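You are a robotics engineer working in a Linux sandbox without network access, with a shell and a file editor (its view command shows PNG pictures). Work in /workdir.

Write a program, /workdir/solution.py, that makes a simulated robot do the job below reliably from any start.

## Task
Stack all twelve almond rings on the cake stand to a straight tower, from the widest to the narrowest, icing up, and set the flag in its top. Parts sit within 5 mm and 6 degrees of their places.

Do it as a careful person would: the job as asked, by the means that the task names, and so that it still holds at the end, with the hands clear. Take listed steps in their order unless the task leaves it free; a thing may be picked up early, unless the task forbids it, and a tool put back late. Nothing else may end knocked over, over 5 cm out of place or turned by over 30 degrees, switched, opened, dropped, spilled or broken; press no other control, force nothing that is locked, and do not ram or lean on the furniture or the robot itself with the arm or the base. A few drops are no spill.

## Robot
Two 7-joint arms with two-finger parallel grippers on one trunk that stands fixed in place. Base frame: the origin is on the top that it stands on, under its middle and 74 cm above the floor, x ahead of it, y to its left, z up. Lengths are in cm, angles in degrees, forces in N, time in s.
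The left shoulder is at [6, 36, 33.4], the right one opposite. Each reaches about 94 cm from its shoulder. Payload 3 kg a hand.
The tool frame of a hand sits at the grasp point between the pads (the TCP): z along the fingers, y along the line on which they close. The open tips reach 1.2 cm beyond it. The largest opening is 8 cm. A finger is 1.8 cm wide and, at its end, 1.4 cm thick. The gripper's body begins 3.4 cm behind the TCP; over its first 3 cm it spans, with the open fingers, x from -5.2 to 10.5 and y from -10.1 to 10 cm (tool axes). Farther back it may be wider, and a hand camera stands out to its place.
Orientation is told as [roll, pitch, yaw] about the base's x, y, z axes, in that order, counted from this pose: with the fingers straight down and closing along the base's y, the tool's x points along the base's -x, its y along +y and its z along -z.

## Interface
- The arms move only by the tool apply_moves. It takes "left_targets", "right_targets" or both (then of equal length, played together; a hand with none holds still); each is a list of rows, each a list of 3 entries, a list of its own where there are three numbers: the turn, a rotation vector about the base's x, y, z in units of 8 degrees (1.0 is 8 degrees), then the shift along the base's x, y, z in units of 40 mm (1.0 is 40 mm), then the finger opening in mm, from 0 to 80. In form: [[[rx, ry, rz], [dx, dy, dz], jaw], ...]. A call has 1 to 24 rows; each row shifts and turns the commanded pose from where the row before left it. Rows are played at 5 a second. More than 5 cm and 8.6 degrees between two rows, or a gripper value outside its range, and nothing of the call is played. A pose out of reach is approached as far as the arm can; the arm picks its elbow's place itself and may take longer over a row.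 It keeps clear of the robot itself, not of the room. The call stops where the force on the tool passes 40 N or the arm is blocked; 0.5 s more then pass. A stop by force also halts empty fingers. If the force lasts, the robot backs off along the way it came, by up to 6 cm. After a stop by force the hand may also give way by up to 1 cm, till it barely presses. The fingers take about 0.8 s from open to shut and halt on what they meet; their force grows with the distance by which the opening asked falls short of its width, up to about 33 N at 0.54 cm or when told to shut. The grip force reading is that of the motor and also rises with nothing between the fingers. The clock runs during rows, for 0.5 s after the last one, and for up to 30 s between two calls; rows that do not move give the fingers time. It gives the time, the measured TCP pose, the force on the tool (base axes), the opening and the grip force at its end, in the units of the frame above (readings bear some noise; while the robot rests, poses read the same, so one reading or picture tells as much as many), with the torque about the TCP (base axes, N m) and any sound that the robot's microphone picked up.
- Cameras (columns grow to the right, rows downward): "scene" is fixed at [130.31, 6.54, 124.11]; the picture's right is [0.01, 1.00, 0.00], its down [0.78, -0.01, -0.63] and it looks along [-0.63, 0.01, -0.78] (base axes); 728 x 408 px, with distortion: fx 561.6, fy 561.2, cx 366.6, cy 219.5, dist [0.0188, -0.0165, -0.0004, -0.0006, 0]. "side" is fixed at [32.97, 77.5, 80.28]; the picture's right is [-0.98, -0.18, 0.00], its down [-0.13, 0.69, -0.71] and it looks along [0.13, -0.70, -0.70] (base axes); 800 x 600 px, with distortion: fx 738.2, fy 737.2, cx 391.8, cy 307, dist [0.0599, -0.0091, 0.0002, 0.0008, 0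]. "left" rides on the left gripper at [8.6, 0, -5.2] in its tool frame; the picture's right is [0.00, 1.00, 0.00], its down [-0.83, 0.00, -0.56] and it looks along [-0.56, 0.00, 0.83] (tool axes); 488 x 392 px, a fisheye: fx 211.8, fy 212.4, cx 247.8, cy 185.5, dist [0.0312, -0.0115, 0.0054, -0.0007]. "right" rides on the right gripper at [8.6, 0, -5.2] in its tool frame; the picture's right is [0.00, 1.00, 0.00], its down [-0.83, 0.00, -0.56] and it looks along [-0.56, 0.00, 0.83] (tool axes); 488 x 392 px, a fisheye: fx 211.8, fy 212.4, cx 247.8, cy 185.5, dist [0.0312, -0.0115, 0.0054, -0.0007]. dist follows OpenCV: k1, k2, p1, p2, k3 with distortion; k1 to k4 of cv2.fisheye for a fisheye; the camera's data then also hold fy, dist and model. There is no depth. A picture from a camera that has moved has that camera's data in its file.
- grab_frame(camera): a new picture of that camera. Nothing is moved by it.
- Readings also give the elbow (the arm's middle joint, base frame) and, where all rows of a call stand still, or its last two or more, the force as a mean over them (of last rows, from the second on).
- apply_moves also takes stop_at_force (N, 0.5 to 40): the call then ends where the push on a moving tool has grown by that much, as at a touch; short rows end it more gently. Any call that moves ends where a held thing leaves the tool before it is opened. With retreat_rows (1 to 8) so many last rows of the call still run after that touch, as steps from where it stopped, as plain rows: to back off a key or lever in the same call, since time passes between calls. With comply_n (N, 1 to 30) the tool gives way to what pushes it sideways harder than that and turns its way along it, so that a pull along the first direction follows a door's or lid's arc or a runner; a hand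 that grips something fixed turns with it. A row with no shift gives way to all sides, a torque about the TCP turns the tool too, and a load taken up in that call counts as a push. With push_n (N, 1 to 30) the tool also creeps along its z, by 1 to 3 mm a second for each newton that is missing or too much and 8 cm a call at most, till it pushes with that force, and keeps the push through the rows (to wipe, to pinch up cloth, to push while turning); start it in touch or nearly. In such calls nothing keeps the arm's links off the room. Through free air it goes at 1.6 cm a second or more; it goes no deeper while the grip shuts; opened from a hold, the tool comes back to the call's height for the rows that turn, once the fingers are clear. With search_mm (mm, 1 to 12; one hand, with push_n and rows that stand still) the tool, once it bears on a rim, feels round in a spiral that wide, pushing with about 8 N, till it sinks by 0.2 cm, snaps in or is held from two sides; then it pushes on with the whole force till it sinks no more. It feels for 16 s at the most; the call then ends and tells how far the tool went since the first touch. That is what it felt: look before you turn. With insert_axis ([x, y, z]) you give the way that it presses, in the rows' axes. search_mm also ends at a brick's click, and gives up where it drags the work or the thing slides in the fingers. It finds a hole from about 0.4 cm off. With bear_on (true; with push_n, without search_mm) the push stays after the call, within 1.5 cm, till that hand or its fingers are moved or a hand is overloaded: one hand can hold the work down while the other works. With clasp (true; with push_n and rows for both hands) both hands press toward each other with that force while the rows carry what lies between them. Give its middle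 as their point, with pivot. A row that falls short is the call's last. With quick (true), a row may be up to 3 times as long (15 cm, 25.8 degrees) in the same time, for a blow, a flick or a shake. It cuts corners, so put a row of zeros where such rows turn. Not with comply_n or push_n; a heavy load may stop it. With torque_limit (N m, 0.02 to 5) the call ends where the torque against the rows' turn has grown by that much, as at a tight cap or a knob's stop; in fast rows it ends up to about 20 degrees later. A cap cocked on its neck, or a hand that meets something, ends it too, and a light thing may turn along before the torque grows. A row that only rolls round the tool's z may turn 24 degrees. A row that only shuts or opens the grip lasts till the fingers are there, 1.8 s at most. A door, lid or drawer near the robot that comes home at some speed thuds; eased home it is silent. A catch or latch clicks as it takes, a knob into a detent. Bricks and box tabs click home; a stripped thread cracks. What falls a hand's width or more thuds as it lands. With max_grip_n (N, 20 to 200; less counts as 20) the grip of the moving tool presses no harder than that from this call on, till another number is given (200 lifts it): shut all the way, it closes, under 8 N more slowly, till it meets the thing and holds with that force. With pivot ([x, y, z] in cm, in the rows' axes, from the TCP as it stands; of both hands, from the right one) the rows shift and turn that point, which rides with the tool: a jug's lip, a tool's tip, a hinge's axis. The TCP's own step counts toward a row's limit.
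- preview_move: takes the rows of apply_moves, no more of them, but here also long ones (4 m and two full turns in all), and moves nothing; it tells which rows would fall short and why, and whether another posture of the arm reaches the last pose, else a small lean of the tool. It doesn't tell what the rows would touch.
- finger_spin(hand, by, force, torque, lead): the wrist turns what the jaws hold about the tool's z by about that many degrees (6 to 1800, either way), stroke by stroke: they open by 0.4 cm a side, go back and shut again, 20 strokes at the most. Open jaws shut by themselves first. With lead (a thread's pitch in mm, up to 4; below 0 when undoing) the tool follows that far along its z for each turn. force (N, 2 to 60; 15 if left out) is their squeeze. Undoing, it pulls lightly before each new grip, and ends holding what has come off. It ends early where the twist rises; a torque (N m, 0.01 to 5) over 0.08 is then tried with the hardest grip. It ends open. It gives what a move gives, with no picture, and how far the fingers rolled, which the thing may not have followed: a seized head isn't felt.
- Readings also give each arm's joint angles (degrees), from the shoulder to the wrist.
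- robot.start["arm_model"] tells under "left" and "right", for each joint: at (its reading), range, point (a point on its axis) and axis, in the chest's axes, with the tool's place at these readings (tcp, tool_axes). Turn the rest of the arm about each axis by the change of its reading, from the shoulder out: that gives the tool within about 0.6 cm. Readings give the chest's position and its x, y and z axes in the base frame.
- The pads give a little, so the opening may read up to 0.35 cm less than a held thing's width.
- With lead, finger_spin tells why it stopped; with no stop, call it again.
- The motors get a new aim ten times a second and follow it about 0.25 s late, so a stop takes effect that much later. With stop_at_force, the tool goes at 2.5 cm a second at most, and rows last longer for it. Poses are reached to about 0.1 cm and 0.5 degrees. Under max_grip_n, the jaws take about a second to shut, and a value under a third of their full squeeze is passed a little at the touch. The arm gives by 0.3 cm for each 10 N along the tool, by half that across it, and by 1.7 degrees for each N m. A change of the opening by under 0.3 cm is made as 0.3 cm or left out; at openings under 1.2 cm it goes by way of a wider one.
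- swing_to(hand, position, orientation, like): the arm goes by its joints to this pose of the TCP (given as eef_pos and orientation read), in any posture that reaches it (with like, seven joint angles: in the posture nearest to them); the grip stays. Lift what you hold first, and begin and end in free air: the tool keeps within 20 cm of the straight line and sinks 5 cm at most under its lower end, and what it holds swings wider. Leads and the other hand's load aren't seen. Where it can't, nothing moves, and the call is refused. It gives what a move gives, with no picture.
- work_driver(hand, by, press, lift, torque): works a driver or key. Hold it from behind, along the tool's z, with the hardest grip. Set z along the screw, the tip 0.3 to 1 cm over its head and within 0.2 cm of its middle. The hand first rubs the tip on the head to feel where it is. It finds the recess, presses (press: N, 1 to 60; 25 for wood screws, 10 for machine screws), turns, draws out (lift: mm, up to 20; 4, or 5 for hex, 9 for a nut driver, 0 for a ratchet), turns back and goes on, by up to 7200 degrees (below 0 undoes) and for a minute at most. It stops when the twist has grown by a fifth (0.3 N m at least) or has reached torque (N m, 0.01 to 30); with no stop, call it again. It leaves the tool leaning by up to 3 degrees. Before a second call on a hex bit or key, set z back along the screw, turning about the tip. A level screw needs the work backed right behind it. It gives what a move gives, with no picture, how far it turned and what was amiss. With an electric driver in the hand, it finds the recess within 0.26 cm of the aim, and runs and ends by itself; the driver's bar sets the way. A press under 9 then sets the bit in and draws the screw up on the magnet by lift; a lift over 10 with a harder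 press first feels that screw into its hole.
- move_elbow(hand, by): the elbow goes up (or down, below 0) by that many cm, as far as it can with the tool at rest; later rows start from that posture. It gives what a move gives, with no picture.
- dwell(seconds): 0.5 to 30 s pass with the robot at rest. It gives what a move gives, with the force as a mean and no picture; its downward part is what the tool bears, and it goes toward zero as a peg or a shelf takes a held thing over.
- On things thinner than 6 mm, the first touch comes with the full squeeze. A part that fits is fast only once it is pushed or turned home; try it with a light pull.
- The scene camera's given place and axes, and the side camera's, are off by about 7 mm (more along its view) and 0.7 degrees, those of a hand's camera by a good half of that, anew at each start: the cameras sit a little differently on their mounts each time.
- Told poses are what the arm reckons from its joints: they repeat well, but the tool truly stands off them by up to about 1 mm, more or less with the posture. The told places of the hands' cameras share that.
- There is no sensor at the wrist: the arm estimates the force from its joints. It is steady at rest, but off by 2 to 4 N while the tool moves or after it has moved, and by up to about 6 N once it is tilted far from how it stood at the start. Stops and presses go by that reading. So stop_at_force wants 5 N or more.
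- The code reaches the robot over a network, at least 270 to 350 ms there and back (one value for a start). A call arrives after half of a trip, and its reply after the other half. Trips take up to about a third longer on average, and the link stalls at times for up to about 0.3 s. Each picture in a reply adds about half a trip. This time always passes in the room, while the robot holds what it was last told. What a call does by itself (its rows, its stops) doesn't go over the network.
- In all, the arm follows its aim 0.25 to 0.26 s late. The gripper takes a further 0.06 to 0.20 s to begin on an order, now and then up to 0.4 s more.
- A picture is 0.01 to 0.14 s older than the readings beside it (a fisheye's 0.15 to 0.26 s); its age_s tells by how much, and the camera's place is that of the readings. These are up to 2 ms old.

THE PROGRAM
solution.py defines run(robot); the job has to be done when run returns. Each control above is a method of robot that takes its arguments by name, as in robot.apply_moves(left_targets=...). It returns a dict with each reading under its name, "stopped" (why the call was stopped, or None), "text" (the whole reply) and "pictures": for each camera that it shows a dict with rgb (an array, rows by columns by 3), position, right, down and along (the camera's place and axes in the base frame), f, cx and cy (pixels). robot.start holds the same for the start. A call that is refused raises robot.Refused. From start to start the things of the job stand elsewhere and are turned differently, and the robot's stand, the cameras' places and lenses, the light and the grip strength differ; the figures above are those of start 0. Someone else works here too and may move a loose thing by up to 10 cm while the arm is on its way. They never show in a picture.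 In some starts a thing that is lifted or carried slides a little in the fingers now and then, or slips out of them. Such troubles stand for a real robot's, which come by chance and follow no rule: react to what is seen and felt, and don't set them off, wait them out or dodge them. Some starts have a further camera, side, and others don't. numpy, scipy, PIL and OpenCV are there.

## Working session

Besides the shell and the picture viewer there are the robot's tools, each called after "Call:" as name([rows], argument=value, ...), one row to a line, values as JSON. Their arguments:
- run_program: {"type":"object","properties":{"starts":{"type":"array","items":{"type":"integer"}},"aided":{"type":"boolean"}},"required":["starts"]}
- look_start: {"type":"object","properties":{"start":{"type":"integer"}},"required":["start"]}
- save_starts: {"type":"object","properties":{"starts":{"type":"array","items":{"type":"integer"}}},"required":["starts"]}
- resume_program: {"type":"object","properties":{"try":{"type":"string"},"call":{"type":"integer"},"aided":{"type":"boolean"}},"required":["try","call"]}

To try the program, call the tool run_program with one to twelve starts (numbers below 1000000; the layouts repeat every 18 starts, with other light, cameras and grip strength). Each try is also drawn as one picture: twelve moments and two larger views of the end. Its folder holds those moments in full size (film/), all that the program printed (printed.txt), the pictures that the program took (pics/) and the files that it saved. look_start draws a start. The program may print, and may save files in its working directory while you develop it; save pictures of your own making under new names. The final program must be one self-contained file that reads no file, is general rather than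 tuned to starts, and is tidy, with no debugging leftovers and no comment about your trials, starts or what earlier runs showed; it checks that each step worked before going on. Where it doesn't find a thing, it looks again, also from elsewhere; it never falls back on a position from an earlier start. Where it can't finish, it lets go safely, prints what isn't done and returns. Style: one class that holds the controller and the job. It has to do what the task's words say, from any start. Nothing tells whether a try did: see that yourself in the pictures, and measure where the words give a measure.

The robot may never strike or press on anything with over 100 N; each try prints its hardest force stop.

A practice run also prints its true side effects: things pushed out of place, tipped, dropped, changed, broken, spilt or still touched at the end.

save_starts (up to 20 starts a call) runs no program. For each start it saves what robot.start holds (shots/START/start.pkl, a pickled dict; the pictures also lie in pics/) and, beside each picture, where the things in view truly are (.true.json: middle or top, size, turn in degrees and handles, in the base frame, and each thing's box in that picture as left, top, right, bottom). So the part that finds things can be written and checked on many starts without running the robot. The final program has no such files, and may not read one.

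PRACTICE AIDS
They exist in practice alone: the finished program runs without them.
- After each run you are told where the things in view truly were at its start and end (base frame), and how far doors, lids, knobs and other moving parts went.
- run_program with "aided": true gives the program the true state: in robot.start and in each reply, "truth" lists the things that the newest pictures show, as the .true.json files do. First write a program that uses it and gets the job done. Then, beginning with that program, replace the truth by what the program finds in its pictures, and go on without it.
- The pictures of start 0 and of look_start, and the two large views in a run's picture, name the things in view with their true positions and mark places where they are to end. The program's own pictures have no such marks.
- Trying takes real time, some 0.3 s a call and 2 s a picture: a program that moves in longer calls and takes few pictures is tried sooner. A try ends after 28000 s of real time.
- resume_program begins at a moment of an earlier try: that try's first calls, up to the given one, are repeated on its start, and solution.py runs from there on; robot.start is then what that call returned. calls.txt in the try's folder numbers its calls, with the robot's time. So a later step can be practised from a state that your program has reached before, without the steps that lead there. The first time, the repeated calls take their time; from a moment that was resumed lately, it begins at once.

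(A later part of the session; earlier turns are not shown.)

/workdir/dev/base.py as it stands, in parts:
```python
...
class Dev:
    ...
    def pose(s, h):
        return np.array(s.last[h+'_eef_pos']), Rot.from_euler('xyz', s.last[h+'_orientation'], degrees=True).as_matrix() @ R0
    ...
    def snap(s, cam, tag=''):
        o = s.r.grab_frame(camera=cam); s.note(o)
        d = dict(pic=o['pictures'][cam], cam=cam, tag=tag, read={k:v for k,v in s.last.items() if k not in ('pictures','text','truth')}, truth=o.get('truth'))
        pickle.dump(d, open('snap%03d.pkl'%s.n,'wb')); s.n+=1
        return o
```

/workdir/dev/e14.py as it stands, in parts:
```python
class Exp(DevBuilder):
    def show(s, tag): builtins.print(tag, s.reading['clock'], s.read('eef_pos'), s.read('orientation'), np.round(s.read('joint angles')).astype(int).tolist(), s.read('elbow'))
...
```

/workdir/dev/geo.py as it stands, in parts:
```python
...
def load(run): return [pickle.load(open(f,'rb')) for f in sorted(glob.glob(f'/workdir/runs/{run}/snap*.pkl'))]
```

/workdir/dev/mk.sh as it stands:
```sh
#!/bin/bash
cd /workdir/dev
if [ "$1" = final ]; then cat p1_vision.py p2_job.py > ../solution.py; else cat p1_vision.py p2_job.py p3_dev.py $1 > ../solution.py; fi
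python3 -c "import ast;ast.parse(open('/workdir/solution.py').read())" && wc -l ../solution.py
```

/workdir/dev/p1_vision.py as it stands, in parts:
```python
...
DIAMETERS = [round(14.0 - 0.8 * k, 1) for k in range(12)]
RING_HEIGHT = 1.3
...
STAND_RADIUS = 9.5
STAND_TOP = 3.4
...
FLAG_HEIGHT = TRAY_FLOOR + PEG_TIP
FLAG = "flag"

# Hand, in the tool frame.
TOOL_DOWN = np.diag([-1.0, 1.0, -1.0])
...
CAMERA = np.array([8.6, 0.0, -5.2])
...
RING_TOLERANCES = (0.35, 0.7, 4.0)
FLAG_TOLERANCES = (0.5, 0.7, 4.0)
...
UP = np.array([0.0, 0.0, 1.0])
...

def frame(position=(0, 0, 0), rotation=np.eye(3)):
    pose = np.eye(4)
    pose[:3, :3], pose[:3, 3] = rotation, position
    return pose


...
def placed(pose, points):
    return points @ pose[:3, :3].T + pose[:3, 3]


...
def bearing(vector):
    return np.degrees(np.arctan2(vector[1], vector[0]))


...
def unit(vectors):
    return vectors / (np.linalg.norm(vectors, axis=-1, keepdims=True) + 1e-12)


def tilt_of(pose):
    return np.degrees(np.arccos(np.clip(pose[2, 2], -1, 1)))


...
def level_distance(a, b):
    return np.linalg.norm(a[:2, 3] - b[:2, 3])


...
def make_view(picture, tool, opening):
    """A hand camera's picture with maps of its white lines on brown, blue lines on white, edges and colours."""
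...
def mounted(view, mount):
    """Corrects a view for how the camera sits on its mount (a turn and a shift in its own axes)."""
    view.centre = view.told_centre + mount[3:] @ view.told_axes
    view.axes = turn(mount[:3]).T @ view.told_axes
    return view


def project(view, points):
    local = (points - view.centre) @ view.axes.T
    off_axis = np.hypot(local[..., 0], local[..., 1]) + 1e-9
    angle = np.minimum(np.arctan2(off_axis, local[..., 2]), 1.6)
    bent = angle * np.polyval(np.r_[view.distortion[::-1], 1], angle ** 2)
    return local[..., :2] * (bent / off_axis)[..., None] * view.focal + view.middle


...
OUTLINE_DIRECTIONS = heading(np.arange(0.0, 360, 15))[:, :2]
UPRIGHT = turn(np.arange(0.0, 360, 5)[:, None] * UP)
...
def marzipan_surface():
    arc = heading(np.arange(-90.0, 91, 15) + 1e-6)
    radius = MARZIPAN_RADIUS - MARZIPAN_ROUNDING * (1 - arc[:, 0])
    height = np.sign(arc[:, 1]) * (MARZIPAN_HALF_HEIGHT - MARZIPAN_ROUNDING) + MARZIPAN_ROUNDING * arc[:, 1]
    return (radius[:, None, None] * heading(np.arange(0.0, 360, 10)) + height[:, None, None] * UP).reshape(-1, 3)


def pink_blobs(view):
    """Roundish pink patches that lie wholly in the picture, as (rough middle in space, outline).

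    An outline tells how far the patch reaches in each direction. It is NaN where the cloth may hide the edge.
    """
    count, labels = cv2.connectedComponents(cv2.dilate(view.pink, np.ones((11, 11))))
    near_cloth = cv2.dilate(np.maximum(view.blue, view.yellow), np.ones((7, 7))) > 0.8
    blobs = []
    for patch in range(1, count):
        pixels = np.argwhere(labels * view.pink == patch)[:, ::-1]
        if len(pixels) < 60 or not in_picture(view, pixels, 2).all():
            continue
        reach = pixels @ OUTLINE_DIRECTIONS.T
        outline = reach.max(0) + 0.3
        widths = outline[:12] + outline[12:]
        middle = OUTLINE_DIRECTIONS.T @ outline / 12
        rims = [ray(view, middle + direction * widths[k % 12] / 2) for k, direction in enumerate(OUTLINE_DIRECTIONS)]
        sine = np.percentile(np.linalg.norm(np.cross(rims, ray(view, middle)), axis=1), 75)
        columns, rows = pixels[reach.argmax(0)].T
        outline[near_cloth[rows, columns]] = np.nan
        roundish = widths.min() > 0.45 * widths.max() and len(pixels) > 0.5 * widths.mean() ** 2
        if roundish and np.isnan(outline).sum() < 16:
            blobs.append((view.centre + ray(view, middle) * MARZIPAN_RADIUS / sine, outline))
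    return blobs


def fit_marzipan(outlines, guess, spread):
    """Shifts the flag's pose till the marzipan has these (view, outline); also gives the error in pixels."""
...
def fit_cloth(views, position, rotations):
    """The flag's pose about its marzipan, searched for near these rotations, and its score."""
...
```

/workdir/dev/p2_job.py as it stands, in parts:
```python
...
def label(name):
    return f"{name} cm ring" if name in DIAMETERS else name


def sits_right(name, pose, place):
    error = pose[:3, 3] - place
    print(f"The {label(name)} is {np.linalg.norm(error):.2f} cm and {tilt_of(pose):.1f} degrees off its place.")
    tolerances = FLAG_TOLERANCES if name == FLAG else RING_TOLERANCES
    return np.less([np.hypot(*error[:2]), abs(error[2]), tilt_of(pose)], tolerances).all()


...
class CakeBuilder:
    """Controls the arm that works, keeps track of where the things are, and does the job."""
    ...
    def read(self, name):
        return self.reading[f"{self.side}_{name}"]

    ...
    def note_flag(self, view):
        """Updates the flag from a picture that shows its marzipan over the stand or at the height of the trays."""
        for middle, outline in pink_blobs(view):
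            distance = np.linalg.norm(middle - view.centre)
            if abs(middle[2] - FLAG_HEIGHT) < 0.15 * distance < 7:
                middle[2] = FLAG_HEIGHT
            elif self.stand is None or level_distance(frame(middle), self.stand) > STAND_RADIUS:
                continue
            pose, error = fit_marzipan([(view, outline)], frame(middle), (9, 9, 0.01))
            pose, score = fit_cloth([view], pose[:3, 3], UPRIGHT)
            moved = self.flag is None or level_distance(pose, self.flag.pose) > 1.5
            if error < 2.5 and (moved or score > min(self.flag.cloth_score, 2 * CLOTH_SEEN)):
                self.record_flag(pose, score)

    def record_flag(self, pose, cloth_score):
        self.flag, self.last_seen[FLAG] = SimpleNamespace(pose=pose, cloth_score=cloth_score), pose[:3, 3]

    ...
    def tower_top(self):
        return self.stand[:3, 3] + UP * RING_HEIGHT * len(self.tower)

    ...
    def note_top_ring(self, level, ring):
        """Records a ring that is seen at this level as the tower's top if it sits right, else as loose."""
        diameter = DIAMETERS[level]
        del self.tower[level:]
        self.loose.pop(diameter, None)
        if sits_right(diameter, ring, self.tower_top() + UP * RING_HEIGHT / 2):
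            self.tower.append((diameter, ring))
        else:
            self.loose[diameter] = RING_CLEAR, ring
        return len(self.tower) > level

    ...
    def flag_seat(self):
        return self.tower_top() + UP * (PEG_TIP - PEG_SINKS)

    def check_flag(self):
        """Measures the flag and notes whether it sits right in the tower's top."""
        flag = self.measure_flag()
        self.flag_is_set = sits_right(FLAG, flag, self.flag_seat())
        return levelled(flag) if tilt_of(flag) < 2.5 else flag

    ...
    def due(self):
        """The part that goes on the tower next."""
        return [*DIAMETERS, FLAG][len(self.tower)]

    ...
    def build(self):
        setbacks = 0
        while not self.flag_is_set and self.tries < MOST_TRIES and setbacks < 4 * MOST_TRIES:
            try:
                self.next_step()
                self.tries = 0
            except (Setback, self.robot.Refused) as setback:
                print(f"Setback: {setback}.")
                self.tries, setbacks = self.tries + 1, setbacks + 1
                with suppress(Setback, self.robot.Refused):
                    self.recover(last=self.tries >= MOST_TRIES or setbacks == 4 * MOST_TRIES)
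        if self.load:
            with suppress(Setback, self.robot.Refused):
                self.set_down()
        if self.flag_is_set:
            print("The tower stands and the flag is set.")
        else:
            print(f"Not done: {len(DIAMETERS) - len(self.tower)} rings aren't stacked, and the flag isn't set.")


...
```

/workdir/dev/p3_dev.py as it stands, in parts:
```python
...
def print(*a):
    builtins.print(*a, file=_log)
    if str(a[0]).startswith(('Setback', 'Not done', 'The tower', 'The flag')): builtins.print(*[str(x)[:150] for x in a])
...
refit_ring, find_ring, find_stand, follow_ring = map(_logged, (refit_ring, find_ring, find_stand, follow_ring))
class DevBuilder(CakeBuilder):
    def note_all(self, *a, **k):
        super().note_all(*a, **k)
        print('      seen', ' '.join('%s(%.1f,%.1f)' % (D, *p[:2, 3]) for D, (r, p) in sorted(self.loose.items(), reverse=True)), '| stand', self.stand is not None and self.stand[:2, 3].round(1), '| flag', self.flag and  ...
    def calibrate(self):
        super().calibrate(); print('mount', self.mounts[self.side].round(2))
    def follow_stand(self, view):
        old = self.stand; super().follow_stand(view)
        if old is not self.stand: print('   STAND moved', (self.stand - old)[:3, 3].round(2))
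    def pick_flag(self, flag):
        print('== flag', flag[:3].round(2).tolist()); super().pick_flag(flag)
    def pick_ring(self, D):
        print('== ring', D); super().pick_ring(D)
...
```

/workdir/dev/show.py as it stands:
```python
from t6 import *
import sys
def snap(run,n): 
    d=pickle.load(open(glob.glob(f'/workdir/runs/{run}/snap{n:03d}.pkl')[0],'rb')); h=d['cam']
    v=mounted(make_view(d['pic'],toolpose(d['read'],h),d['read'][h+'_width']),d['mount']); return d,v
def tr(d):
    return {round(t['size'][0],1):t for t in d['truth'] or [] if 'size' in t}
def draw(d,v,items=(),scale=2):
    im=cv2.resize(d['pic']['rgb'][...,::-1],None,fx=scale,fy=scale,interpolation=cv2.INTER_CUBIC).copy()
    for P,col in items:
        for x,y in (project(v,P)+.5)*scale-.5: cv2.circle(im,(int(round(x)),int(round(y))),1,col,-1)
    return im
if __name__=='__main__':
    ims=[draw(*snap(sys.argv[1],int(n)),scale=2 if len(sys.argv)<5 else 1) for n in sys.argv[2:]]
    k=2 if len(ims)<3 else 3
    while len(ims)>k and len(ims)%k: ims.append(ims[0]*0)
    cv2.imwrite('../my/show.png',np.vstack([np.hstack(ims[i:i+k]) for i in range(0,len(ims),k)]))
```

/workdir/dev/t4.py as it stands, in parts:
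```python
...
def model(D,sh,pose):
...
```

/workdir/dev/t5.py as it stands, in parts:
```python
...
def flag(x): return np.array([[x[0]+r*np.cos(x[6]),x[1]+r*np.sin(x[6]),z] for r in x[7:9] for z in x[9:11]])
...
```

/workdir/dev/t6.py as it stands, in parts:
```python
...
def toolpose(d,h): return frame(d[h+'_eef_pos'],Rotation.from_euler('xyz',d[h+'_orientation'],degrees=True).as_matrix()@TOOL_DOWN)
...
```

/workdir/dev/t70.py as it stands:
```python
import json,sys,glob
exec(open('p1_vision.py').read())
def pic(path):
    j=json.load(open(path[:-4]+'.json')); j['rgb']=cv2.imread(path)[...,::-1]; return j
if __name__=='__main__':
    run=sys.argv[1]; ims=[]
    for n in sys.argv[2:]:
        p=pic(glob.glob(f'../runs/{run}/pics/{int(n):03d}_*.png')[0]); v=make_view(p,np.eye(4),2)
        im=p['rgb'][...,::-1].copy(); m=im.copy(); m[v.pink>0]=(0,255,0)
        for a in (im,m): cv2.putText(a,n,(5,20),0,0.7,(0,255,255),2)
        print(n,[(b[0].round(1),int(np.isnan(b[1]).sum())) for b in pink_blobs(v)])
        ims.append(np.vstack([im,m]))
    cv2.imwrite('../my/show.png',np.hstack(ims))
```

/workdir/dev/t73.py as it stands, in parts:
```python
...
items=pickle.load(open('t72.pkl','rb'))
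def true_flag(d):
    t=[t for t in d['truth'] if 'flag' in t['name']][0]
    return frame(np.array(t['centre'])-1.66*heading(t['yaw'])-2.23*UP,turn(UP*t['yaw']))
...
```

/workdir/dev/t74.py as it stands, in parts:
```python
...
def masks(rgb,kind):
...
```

View /workdir/my/show.png

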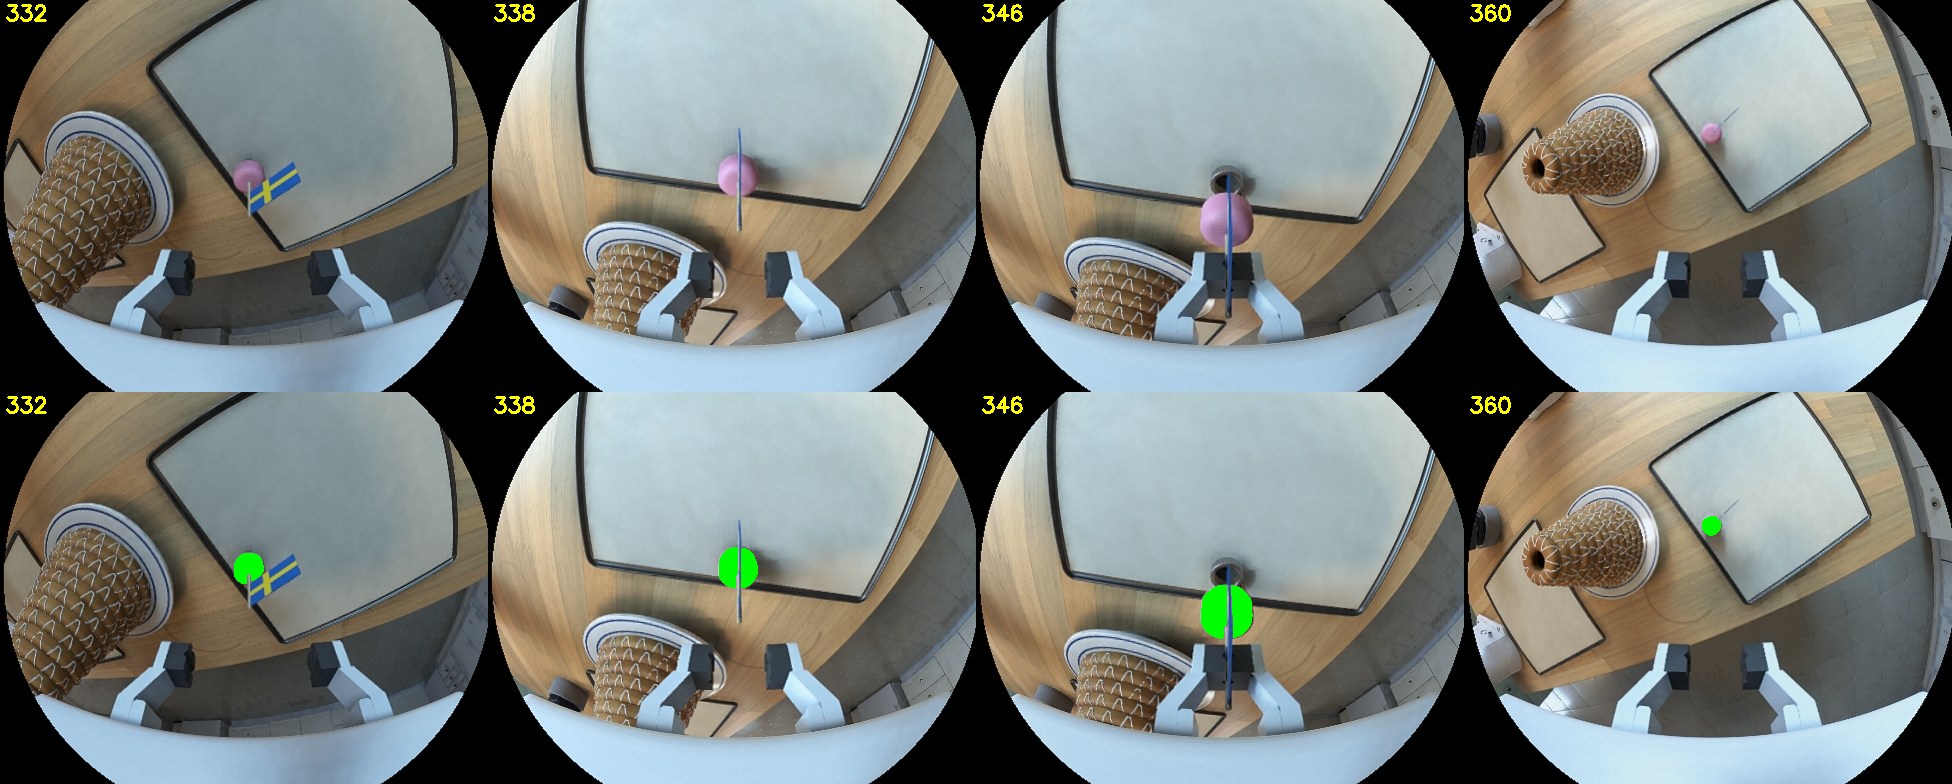

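```bash
cd /workdir/dev; cat > t77.py <<'E'
from t74 import *
res={}
for run,n,k in items[::2]:
    d,v=snap(run,n); pose=true_flag(d)
    for kind in ('old',(0.26,0.05,-0.2,0.8)):
        v.pink=masks(d['pic']['rgb'],kind)
        bl=[x for x in pink_blobs(v) if np.linalg.norm(x[0]-pose[:3,3])<4]
        if not bl: print('miss',run,n,k,kind); continue
        o=bl[0][1]; model=(project(v,placed(pose,marzipan_surface()))@OUTLINE_DIRECTIONS.T).max(0); r=o-model; ok=np.isfinite(r)
        A=np.c_[OUTLINE_DIRECTIONS,np.ones(24)][ok]; s=np.linalg.lstsq(A,r[ok],rcond=None)[0]
        for off in (0,-0.3,-0.5):
            f,er=fit_marzipan([(v,o+off)],pose,(.3,.3,.3)); e=f[:3,3]-pose[:3,3]
            res.setdefault((k,str(kind)[:5],off),[]).append(np.r_[e@pose[:3,:3],s[2],np.mean(model[:12]+model[12:])/2])
for k,x in sorted(res.items()): print(k,len(x),np.mean(x,0).round(2),np.std(x,0).round(2))
E
python3 t77.py
```

```text
('held', '(0.26', -0.5) 83 [-2.000e-02  3.000e-02 -7.000e-02  2.400e-01  2.726e+01] [0.14 0.1  0.13 0.69 1.17]
('held', '(0.26', -0.3) 83 [ 3.000e-02  3.000e-02 -1.000e-02  2.400e-01  2.726e+01] [0.14 0.1  0.14 0.69 1.17]
('held', '(0.26', 0) 83 [ 0.11  0.03  0.09  0.24 27.26] [0.15 0.1  0.14 0.69 1.17]
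('held', 'old', -0.5) 83 [-0.04  0.03 -0.1  -0.   27.26] [0.15 0.1  0.14 0.98 1.17]
('held', 'old', -0.3) 83 [ 1.000e-02  3.000e-02 -4.000e-02 -0.000e+00  2.726e+01] [0.14 0.1  0.14 0.98 1.17]
('held', 'old', 0) 83 [ 0.09  0.03  0.05 -0.   27.26] [0.15 0.1  0.14 0.98 1.17]
('measure', '(0.26', -0.5) 178 [-0.05 -0.   -0.14  0.13 16.14] [0.12 0.1  0.13 0.27 0.4 ]
('measure', '(0.26', -0.3) 178 [-0.02  0.05 -0.03  0.13 16.14] [0.11 0.1  0.13 0.27 0.4 ]
('measure', '(0.26', 0) 178 [1.000e-02 1.200e-01 1.300e-01 1.300e-01 1.614e+01] [0.12 0.12 0.13 0.27 0.4 ]
('measure', 'old', -0.5) 178 [-5.000e-02 -1.000e-02 -1.500e-01  3.000e-02  1.614e+01] [0.12 0.11 0.14 0.33 0.4 ]
('measure', 'old', -0.3) 178 [-0.03  0.04 -0.05  0.03 16.14] [0.11 0.11 0.14 0.33 0.4 ]
('measure', 'old', 0) 178 [ 0.    0.11  0.11  0.03 16.14] [0.12 0.12 0.14 0.33 0.4 ]
('pick', '(0.26', -0.5) 63 [2.0e-02 3.0e-02 1.0e-02 4.9e-01 2.1e+01] [0.11 0.1  0.09 0.18 0.64]
('pick', '(0.26', -0.3) 63 [ 0.08  0.04  0.12  0.49 21.  ] [0.11 0.1  0.09 0.18 0.64]
('pick', '(0.26', 0) 63 [ 0.16  0.04  0.29  0.49 21.  ] [0.13 0.1  0.09 0.18 0.64]
('pick', 'old', -0.5) 63 [-0.03  0.03 -0.06  0.34 21.  ] [0.13 0.1  0.12 0.24 0.64]
('pick', 'old', -0.3) 63 [ 0.03  0.03  0.05  0.34 21.  ] [0.12 0.1  0.12 0.24 0.64]
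('pick', 'old', 0) 63 [ 0.12  0.03  0.21  0.34 21.  ] [0.13 0.1  0.12 0.24 0.64]
```

```bash
cd /workdir/dev; sed -i 's/outline = reach.max(0) + 0.3/outline = reach.max(0)/' p1_vision.py; cat > t78.py <<'E'
# false flags over many pictures
from t73 import *
import sys,json
exec(open("p2_job.py").read())
class R: start=pickle.load(open('/workdir/shots/17/start.pkl','rb'))
seen=set(); ims=[]; cnt=0
for log in sorted(glob.glob('../runs/*/log.txt'),reverse=True):
    run=log.split('/')[2]; st=run.split('start')[1]
    if st in seen or int(st)%2!=int(sys.argv[1]): continue
    L=[x for x in open(log) if ' snap ' in x]
    if len(L)<60: continue
    seen.add(st)
    for x in L[:10]+L[10::5]:
        n=int(x.split()[1])
        try: d=pickle.load(open(f'../runs/{run}/snap{n:03d}.pkl','rb'))
        except Exception: continue
        if d.get('truth') is None: continue
        h=d['cam']; v=mounted(make_view(d['pic'],toolpose(d['read'],h),d['read'][h+'_width']),np.zeros(6) if d.get('mount') is None else d['mount']); cnt+=1
        t=[t for t in d['truth'] if 'flag' in t['name']]
        for mid,o in pink_blobs(v):
            if t and np.linalg.norm(np.cross(unit(mid-v.centre),np.array(t[0]['centre'])-v.centre))<5: continue
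            s=CakeBuilder(R); s.stand=d.get('stand'); s.note_flag(v)
            acc=s.flag is not None and level_distance(s.flag.pose,frame(mid))<3
            print(run,n,mid.round(0),'ACCEPT' if acc else '', 'noflag' if not t else '')
print(cnt)
E
export OMP_NUM_THREADS=1; timeout 550 python3 t78.py 0 > o0.txt 2>&1 & timeout 550 python3 t78.py 1 > o1.txt 2>&1; wait; cat o0.txt o1.txt | tail -50
```

```text
074_start70 50 [54. 15.  3.] ACCEPT noflag
074_start70 80 [54. 15.  3.] ACCEPT noflag
072_start50 50 [ 17. -29.  17.]  
1210
085_start79 105 [ 17. -31.  20.]  
077_start73 80 [33. 21. 27.]  
063_start49 55 [89.  2. 20.]  
1207
```

```bash
cd /workdir; tail -8 runs/086_start1107/printed.txt; grep -n Setback runs/086_start1107/printed.txt; cd dev; cat > t79.py <<'E'
from t70 import *
import os
run=sys.argv[1]; last=None
for f in sorted(glob.glob(f'../runs/{run}/pics/*_left.png')):
    v=make_view(pic(f),np.eye(4),2)
    for mid,o in pink_blobs(v):
        if np.linalg.norm(mid-v.centre)<45:
            pose,e=fit_marzipan([(v,o)],frame((*mid[:2],FLAG_HEIGHT if mid[2]<10 else mid[2])),(9,9,.01)); p,s=fit_cloth([v],pose[:3,3],UPRIGHT)
            print(os.path.basename(f)[:3],p[:3,3].round(1),round(bearing(p[:3,0])),round(s,2),end=' | ')
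E
python3 t79.py 086_start1107
```

```text
The 6.8 cm ring is 0.10 cm and 0.5 degrees off its place.
The 6.8 cm ring is 0.04 cm and 0.9 degrees off its place.
The 6.0 cm ring is 0.11 cm and 0.8 degrees off its place.
The 6.0 cm ring is 0.05 cm and 0.5 degrees off its place.
The 5.2 cm ring is 0.12 cm and 0.5 degrees off its place.
The flag is 24.75 cm and 95.2 degrees off its place.
The flag is 0.08 cm and 2.5 degrees off its place.
The tower stands and the flag is set.
000 [52.4 17.2  2. ] 64 0.3 | 001 [52.4 17.2  2. ] 64 0.31 | 009 [53.1 17.7  2. ] 63 0.45 | 013 [52.7 17.5  2. ] 133 0.02 | 025 [53.1 17.7  2. ] 64 0.74 | 028 [53.  17.6  2. ] 63 0.68 | 032 [53.6 17.8  2. ] 64 0.76 | 039 [53.4 17.4  2. ] 65 0.1 | 043 [53.2 17.2  2. ] 9 0.05 | 086 [52.9 16.   2. ] 104 -0.0 | 100 [56.9 14.2  2. ] -156 0.16 | 104 [56.6 14.3  2. ] 37 0.02 | 123 [57.6 14.6  2. ] -25 0.08 | 129 [56.9 14.3  2. ] -166 0.0 | 133 [56.4 14.1  2. ] -146 0.21 | 136 [56.3 13.7  2. ] 109 0.09 | 144 [54.1 14.1  2. ] -2 0.34 | 154 [54.6 14.6  2. ] -135 0.19 | 158 [54.6 14.4  2. ] -5 0.52 | 161 [54.1 14.5  2. ] -106 0.26 | 177 [54.8 14.8  2. ] 34 0.03 | 182 [54.6 14.7  2. ] -127 0.09 | 203 [54.6 14.7  2. ] -120 0.08 | 206 [54.6 14.1  2. ] 73 0.08 | 210 [54.6 14.1  2. ] -140 0.01 | 214 [54.6 13.9  2. ] 64 -0.0 | 218 [54.8 14.6  2. ] -125 0.2 | 224 [54.8 14.5  2. ] -110 0.23 | 260 [54.4 14.6  2. ] -138 0.16 | 265 [54.4 14.7  2. ] -125 0.1 | 281 [54.4 14.7  2. ] -135 0.18 | 286 [54.5 14.7  2. ] -136 0.19 | 301 [54.4 14.6  2. ] -132 0.18 | 306 [54.4 14.7  2. ] -137 0.18 | 309 [54.1 14.5  2. ] -53 0.26 | 313 [54.  14.4  2. ] 55 0.09 | 317 [54.1 14.4  2. ] 51 0.11 | 321 [54.5 14.6  2. ] -136 0.19 | 326 [54.4 14.7  2. ] -135 0.19 | 330 [54.7 14.2  2. ] -22 0.31 | 333 [54.4 14.5  2. ] -143 0.16 | 337 [54.1 13.9  2.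 ] 116 0.03 | 349 [54.6 21.7  2. ] 35 0.07 | 351 [53.8 13.8 22.4] 10 0.09 | 357 [39.1  6.4 22.8] -111 0.76 | 359 [39.1  6.5 22.8] -102 0.77 | 366 [38.3  7.5 21.2] -108 0.69 | 369 [40.   6.9 21.6] -101 0.6 | 
```

View /workdir/runs/086_start1107/film.png

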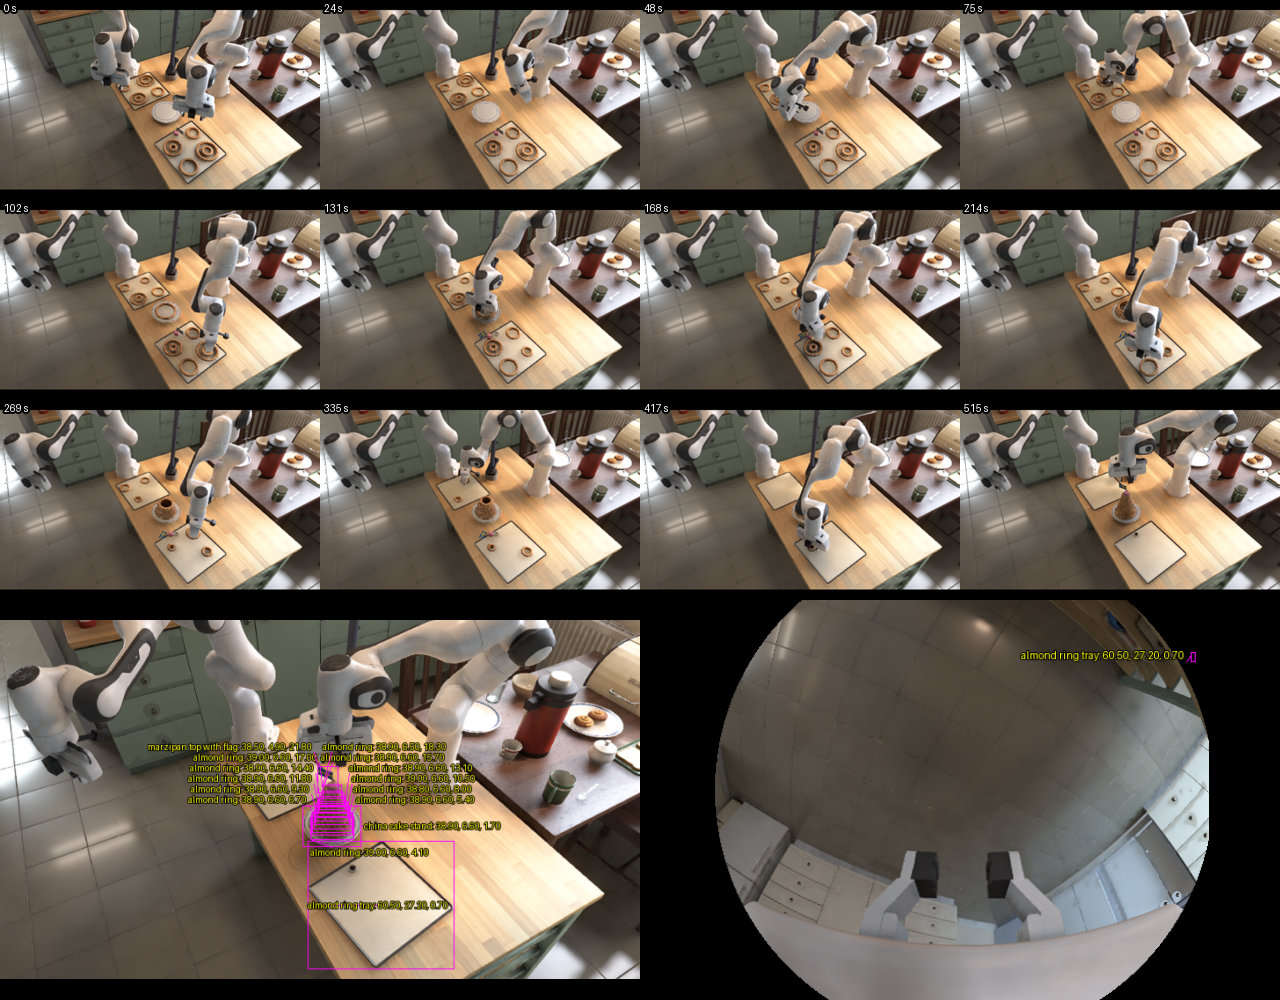

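```bash
cd /workdir; ls runs/086_start1107/pics/*left.png | head -44 | xargs -n1 basename | cut -c1-3 | tr '\n' ' '; head -8 runs/086_start1107/printed.txt; cd dev; cat > grid.py <<'E'
from t70 import *
run=sys.argv[1]; ims=[]
for n in sys.argv[2:]:
    p=pic(glob.glob(f'../runs/{run}/pics/{int(n):03d}_*.png')[0]); im=p['rgb'][...,::-1].copy(); cv2.putText(im,n,(5,20),0,0.7,(0,255,255),2); ims.append(im)
    print(n,p['position'],p['along'])
while len(ims)%4: ims.append(ims[0]*0)
cv2.imwrite('../my/show.png',np.vstack([np.hstack(ims[i:i+4]) for i in range(0,len(ims),4)]))
E
python3 grid.py 086_start1107 $(ls ../runs/086_start1107/pics/*left.png | xargs -n1 basename | cut -c1-3 | awk '$1+0>=39 && $1+0<=100 {print $1+0}' | tail -12)
```

```text
000 001 009 013 016 021 025 028 032 036 039 043 047 050 059 064 070 074 077 086 091 097 100 104 107 111 119 123 129 133 136 144 149 154 158 161 164 168 172 177 182 185 189 193 The 14.0 cm ring is 0.09 cm and 0.3 degrees off its place.
The 14.0 cm ring is 0.07 cm and 0.2 degrees off its place.
The 13.2 cm ring is 0.09 cm and 0.3 degrees off its place.
The 13.2 cm ring is 0.07 cm and 0.4 degrees off its place.
The 12.4 cm ring is 0.05 cm and 0.4 degrees off its place.
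The 11.6 cm ring is 0.16 cm and 0.2 degrees off its place.
The 11.6 cm ring is 0.10 cm and 0.4 degrees off its place.
The 10.8 cm ring is 0.04 cm and 0.5 degrees off its place.
43 [47.54, 5.45, 20.05] [-0.4813, 0.0564, -0.8747]
47 [21.35, -17.52, 16.05] [-0.4546, 0.3309, -0.827]
50 [20.87, -14.23, 8.39] [-0.5416, 0.1624, -0.8248]
59 [20.89, -14.18, 9.91] [-0.5411, 0.162, -0.8252]
64 [43.1, 16.4, 11.52] [-0.4797, -0.2842, -0.8301]
70 [43.14, 16.28, 14.05] [-0.4795, -0.2845, -0.8301]
74 [67.22, 43.93, 15.93] [-0.1711, -0.5362, -0.8265]
77 [52.13, 44.68, 8.39] [0.0844, -0.5554, -0.8273]
86 [52.11, 44.77, 9.96] [0.0834, -0.5558, -0.8271]
91 [38.09, 16.9, 12.79] [-0.2773, -0.4937, -0.8242]
97 [38.0, 16.91, 15.37] [-0.2734, -0.4855, -0.8305]
100 [46.26, 16.01, 15.06] [0.0346, -0.5638, -0.8252]
```

View /workdir/my/show.png

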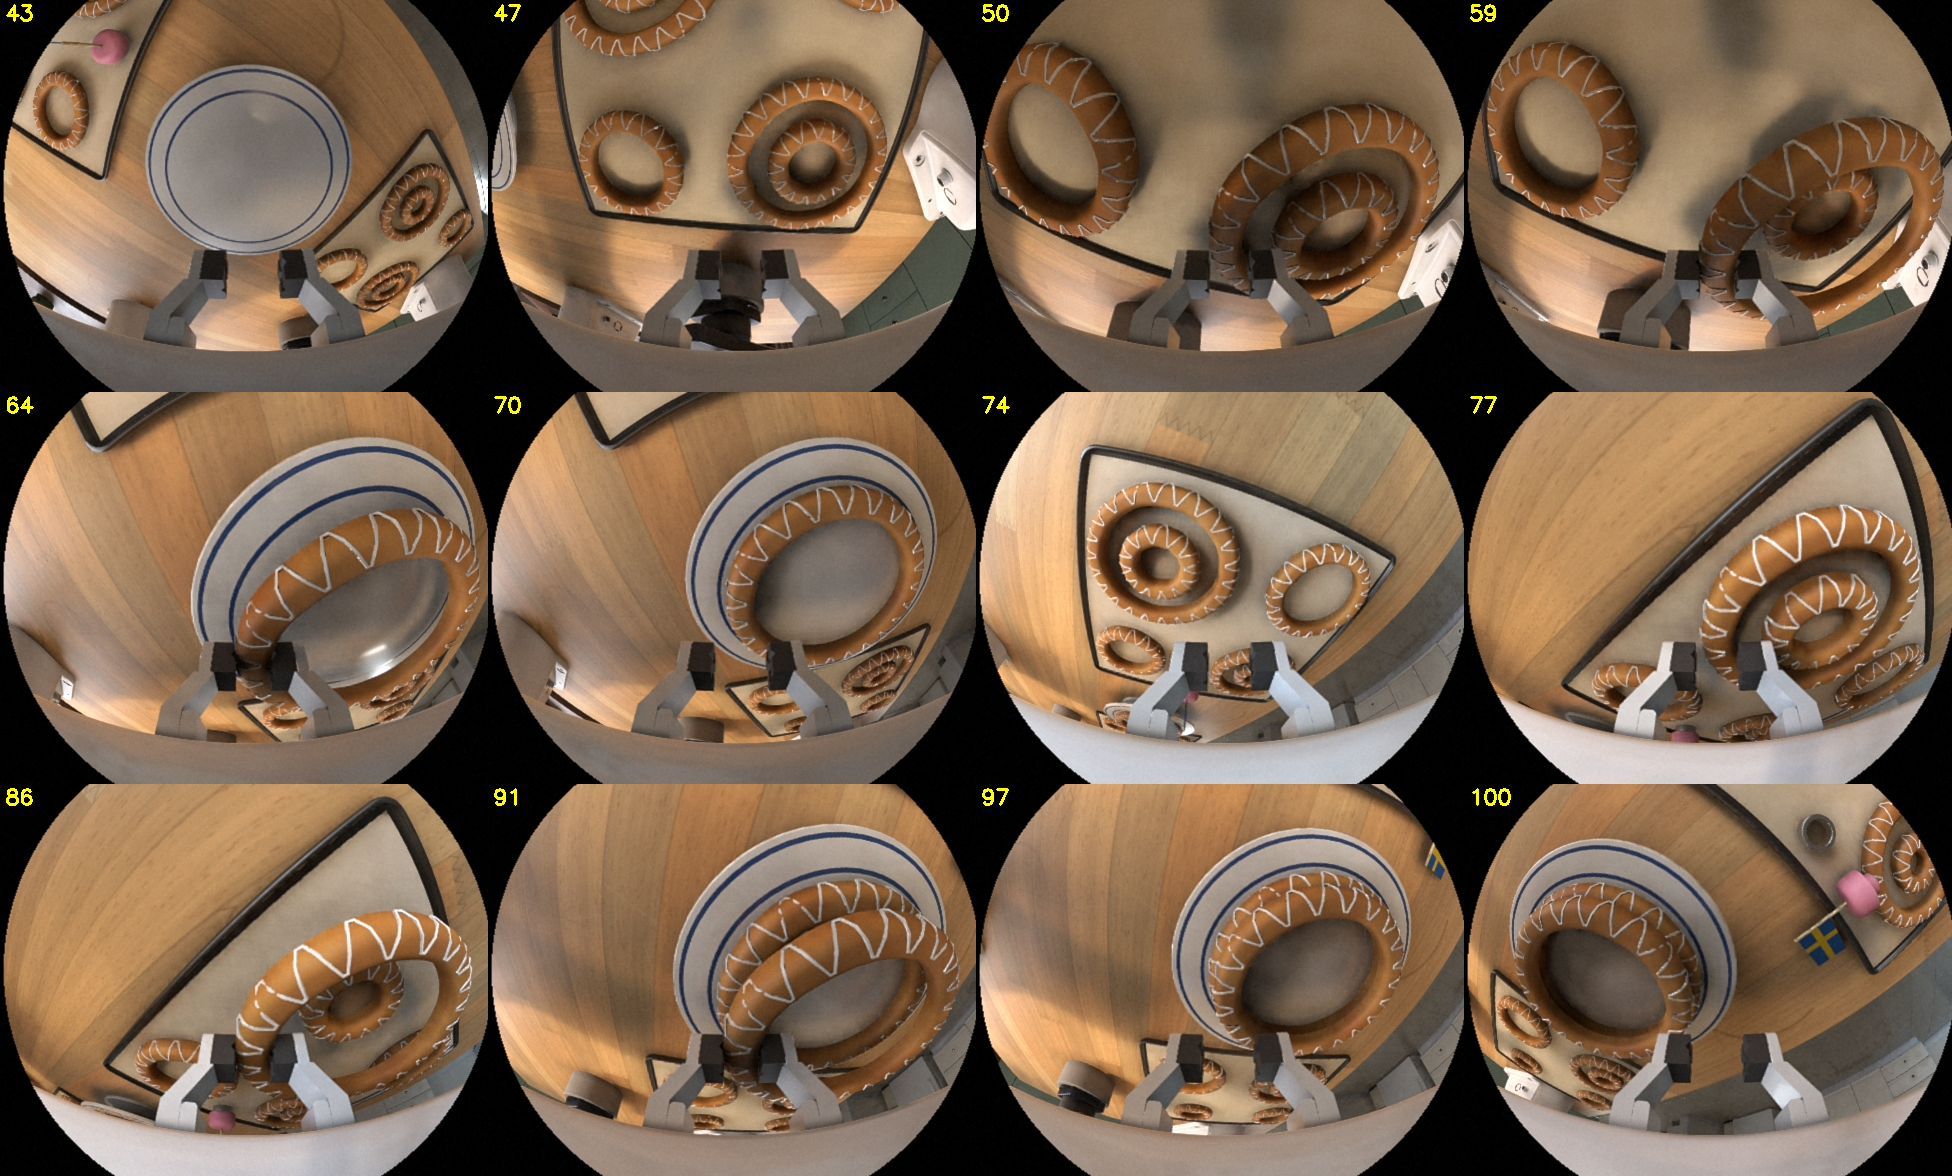

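```bash
cd /workdir/dev; cat > t80.py <<'E'
import json,sys,glob,pickle
exec(open(sys.argv[1]).read()); exec(open(sys.argv[2]).read())
def pic(path):
    j=json.load(open(path[:-4]+'.json')); j['rgb']=cv2.imread(path)[...,::-1]; return j
class R: start=pickle.load(open('/workdir/shots/17/start.pkl','rb'))
s=CakeBuilder(R); s.stand=frame((38.9,6.6,3.4))
for n in (9,47,74,100):
    p=pic(f'../runs/086_start1107/pics/{n:03d}_left.png')
    ax=np.array([p['right'],p['down'],p['along']]); loc=np.array([[0,1,0],[-.83,0,-.56],[-.56,0,.83]]); Rt=ax.T@loc
    v=make_view(p,frame(np.array(p['position'])-Rt@CAMERA,Rt),2.4)
    s.note_flag(v); print(n,[b[0].round(1) for b in pink_blobs(v)],s.flag.pose[:3,3].round(1),round(s.flag.cloth_score,2))
E
python3 t80.py p1_v8.py p2_v8.py; python3 t80.py p1_vision.py p2_job.py
```

```text
9 [array([52.1, 16.9,  3.9])] [53.1 17.7  2. ] 0.45
47 [] [53.1 17.7  2. ] 0.45
74 [array([47.4,  5.1, -3.1])] [47.4  5.1 -3.1] 0.05
100 [array([56.1, 14.4,  3. ])] [56.9 14.2  2. ] 0.16
9 [array([52.5, 17.2,  3.2])] [53.1 17.7  2. ] 0.45
47 [] [53.1 17.7  2. ] 0.45
74 [array([47.7,  5.7, -2.7])] [47.6  5.6 -2.7] 0.05
100 [array([56.2, 14.4,  2.8])] [56.9 14.2  2. ] 0.16
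```

```bash
cd /workdir/dev; python3 - <<'E'
s=open('p2_job.py').read()
def rep(a,b):
    global s
    assert s.count(a)==1,a; s=s.replace(a,b)
rep('''            elif self.stand is None or level_distance(frame(middle), self.stand) > STAND_RADIUS:
                continue
''','''            elif not self.over_stand(middle):
                continue
''')
rep('''    def record_flag(self''','''    def over_stand(self, point):
        """Whether a point is where something that rests on the stand or on its tower can be."""
        return (self.stand is not None and level_distance(frame(point), self.stand) < STAND_RADIUS
                and STAND_TOP < point[2] < self.tower_top()[2] + 5)

    def record_flag(self''')
rep('''def sits_right(name, pose, place):
    error = pose[:3, 3] - place
    print(f"The {label(name)} is {np.linalg.norm(error):.2f} cm and {tilt_of(pose):.1f} degrees off its place.")
    tolerances = FLAG_TOLERANCES if name == FLAG else RING_TOLERANCES
''','''def sits_right(pose, place, tolerances):
    error = pose[:3, 3] - place
''')
rep('sits_right(diameter, ring, self.tower_top() + UP * RING_HEIGHT / 2)','sits_right(ring, self.tower_top() + UP * RING_HEIGHT / 2, RING_TOLERANCES)')
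rep('sits_right(FLAG, flag, self.flag_seat())','sits_right(flag, self.flag_seat(), FLAG_TOLERANCES)')
rep('''            print(f"Not done: {len(DIAMETERS) - len(self.tower)} rings aren't stacked, and the flag isn't set.")
''','''            print(f"Not done. Not in place: {', '.join(map(label, PARTS[len(self.tower):]))}.")
''')
rep('return [*DIAMETERS, FLAG][len(self.tower)]','return PARTS[len(self.tower)]')
open('p2_job.py','w').write(s)
s=open('p1_vision.py').read()
rep('FLAG = "flag"\n','FLAG = "flag"\nPARTS = [*DIAMETERS, FLAG]\n')
open('p1_vision.py','w').write(s)
s=open('p3_dev.py').read()
rep('class DevBuilder(','''_sits = sits_right
def sits_right(pose, place, tolerances):
    e = pose[:3, 3] - place
    print('The %s is %.2f cm (z %.2f) and %.1f degrees off its place.' % ('flag' if tolerances is FLAG_TOLERANCES else 'ring', np.hypot(*e[:2]), e[2], tilt_of(pose)))
    return _sits(pose, place, tolerances)
class DevBuilder(''')
open('p3_dev.py','w').write(s)
E
python3 t80.py p1_vision.py p2_job.py; cat summ.py; ./mk.sh
```

```text
9 [array([52.5, 17.2,  3.2])] [53.1 17.7  2. ] 0.45
47 [] [53.1 17.7  2. ] 0.45
74 [array([47.7,  5.7, -2.7])] [53.1 17.7  2. ] 0.45
100 [array([56.2, 14.4,  2.8])] [56.9 14.2  2. ] 0.16
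import re,sys,glob,numpy as np
for pat in sys.argv[1:]:
  for f in sorted(glob.glob('/workdir/runs/'+pat+'/log.txt')):
    D=None; ev=[]; errs=[]; t=0; snaps=0
    for l in open(f):
        m=re.match(r'== ring (\S+)',l)
        if m: D=float(m[1])
        if l.startswith('== flag'): D=6.5
        m=re.search(r'mv#(\d+) t(\d+)',l)
        if m: t=int(m[2]); n=m[1]
        if 'snap' in l: snaps+=1
        m=re.search(r'TRUE (\S+) (\[.*?\]) -> (\[.*?\]) tilt (\S+)',l)
        if m and float(m[1])!=D:
            a,b=np.array(eval(m[2])),np.array(eval(m[3])); d=np.linalg.norm(a-b)
            if d>1.5 or m[4] not in('0','1','None'): ev.append('#%s[%s] %s moved %.1f tilt %s'%(n,D,m[1],d,m[4]))
        if l.startswith('Setback'): ev.append('#%s[%s] %s'%(n,D,re.sub(r'the move was cut short \(stopped in row \d+ \(\w+ hand\): ','',l[9:].strip())[:45]))
        if 'STAND' in l: ev.append('#%s %s'%(n,l.strip()))
        m=re.search(r'ring (?:sits|is) (\S+) cm and (\S+)',l)
        if m: errs.append(float(m[1]))
    print(f.split('/')[3],'t',t,'snaps',snaps,'maxerr',max(errs,default=0),ev)
1656 ../solution.py
```

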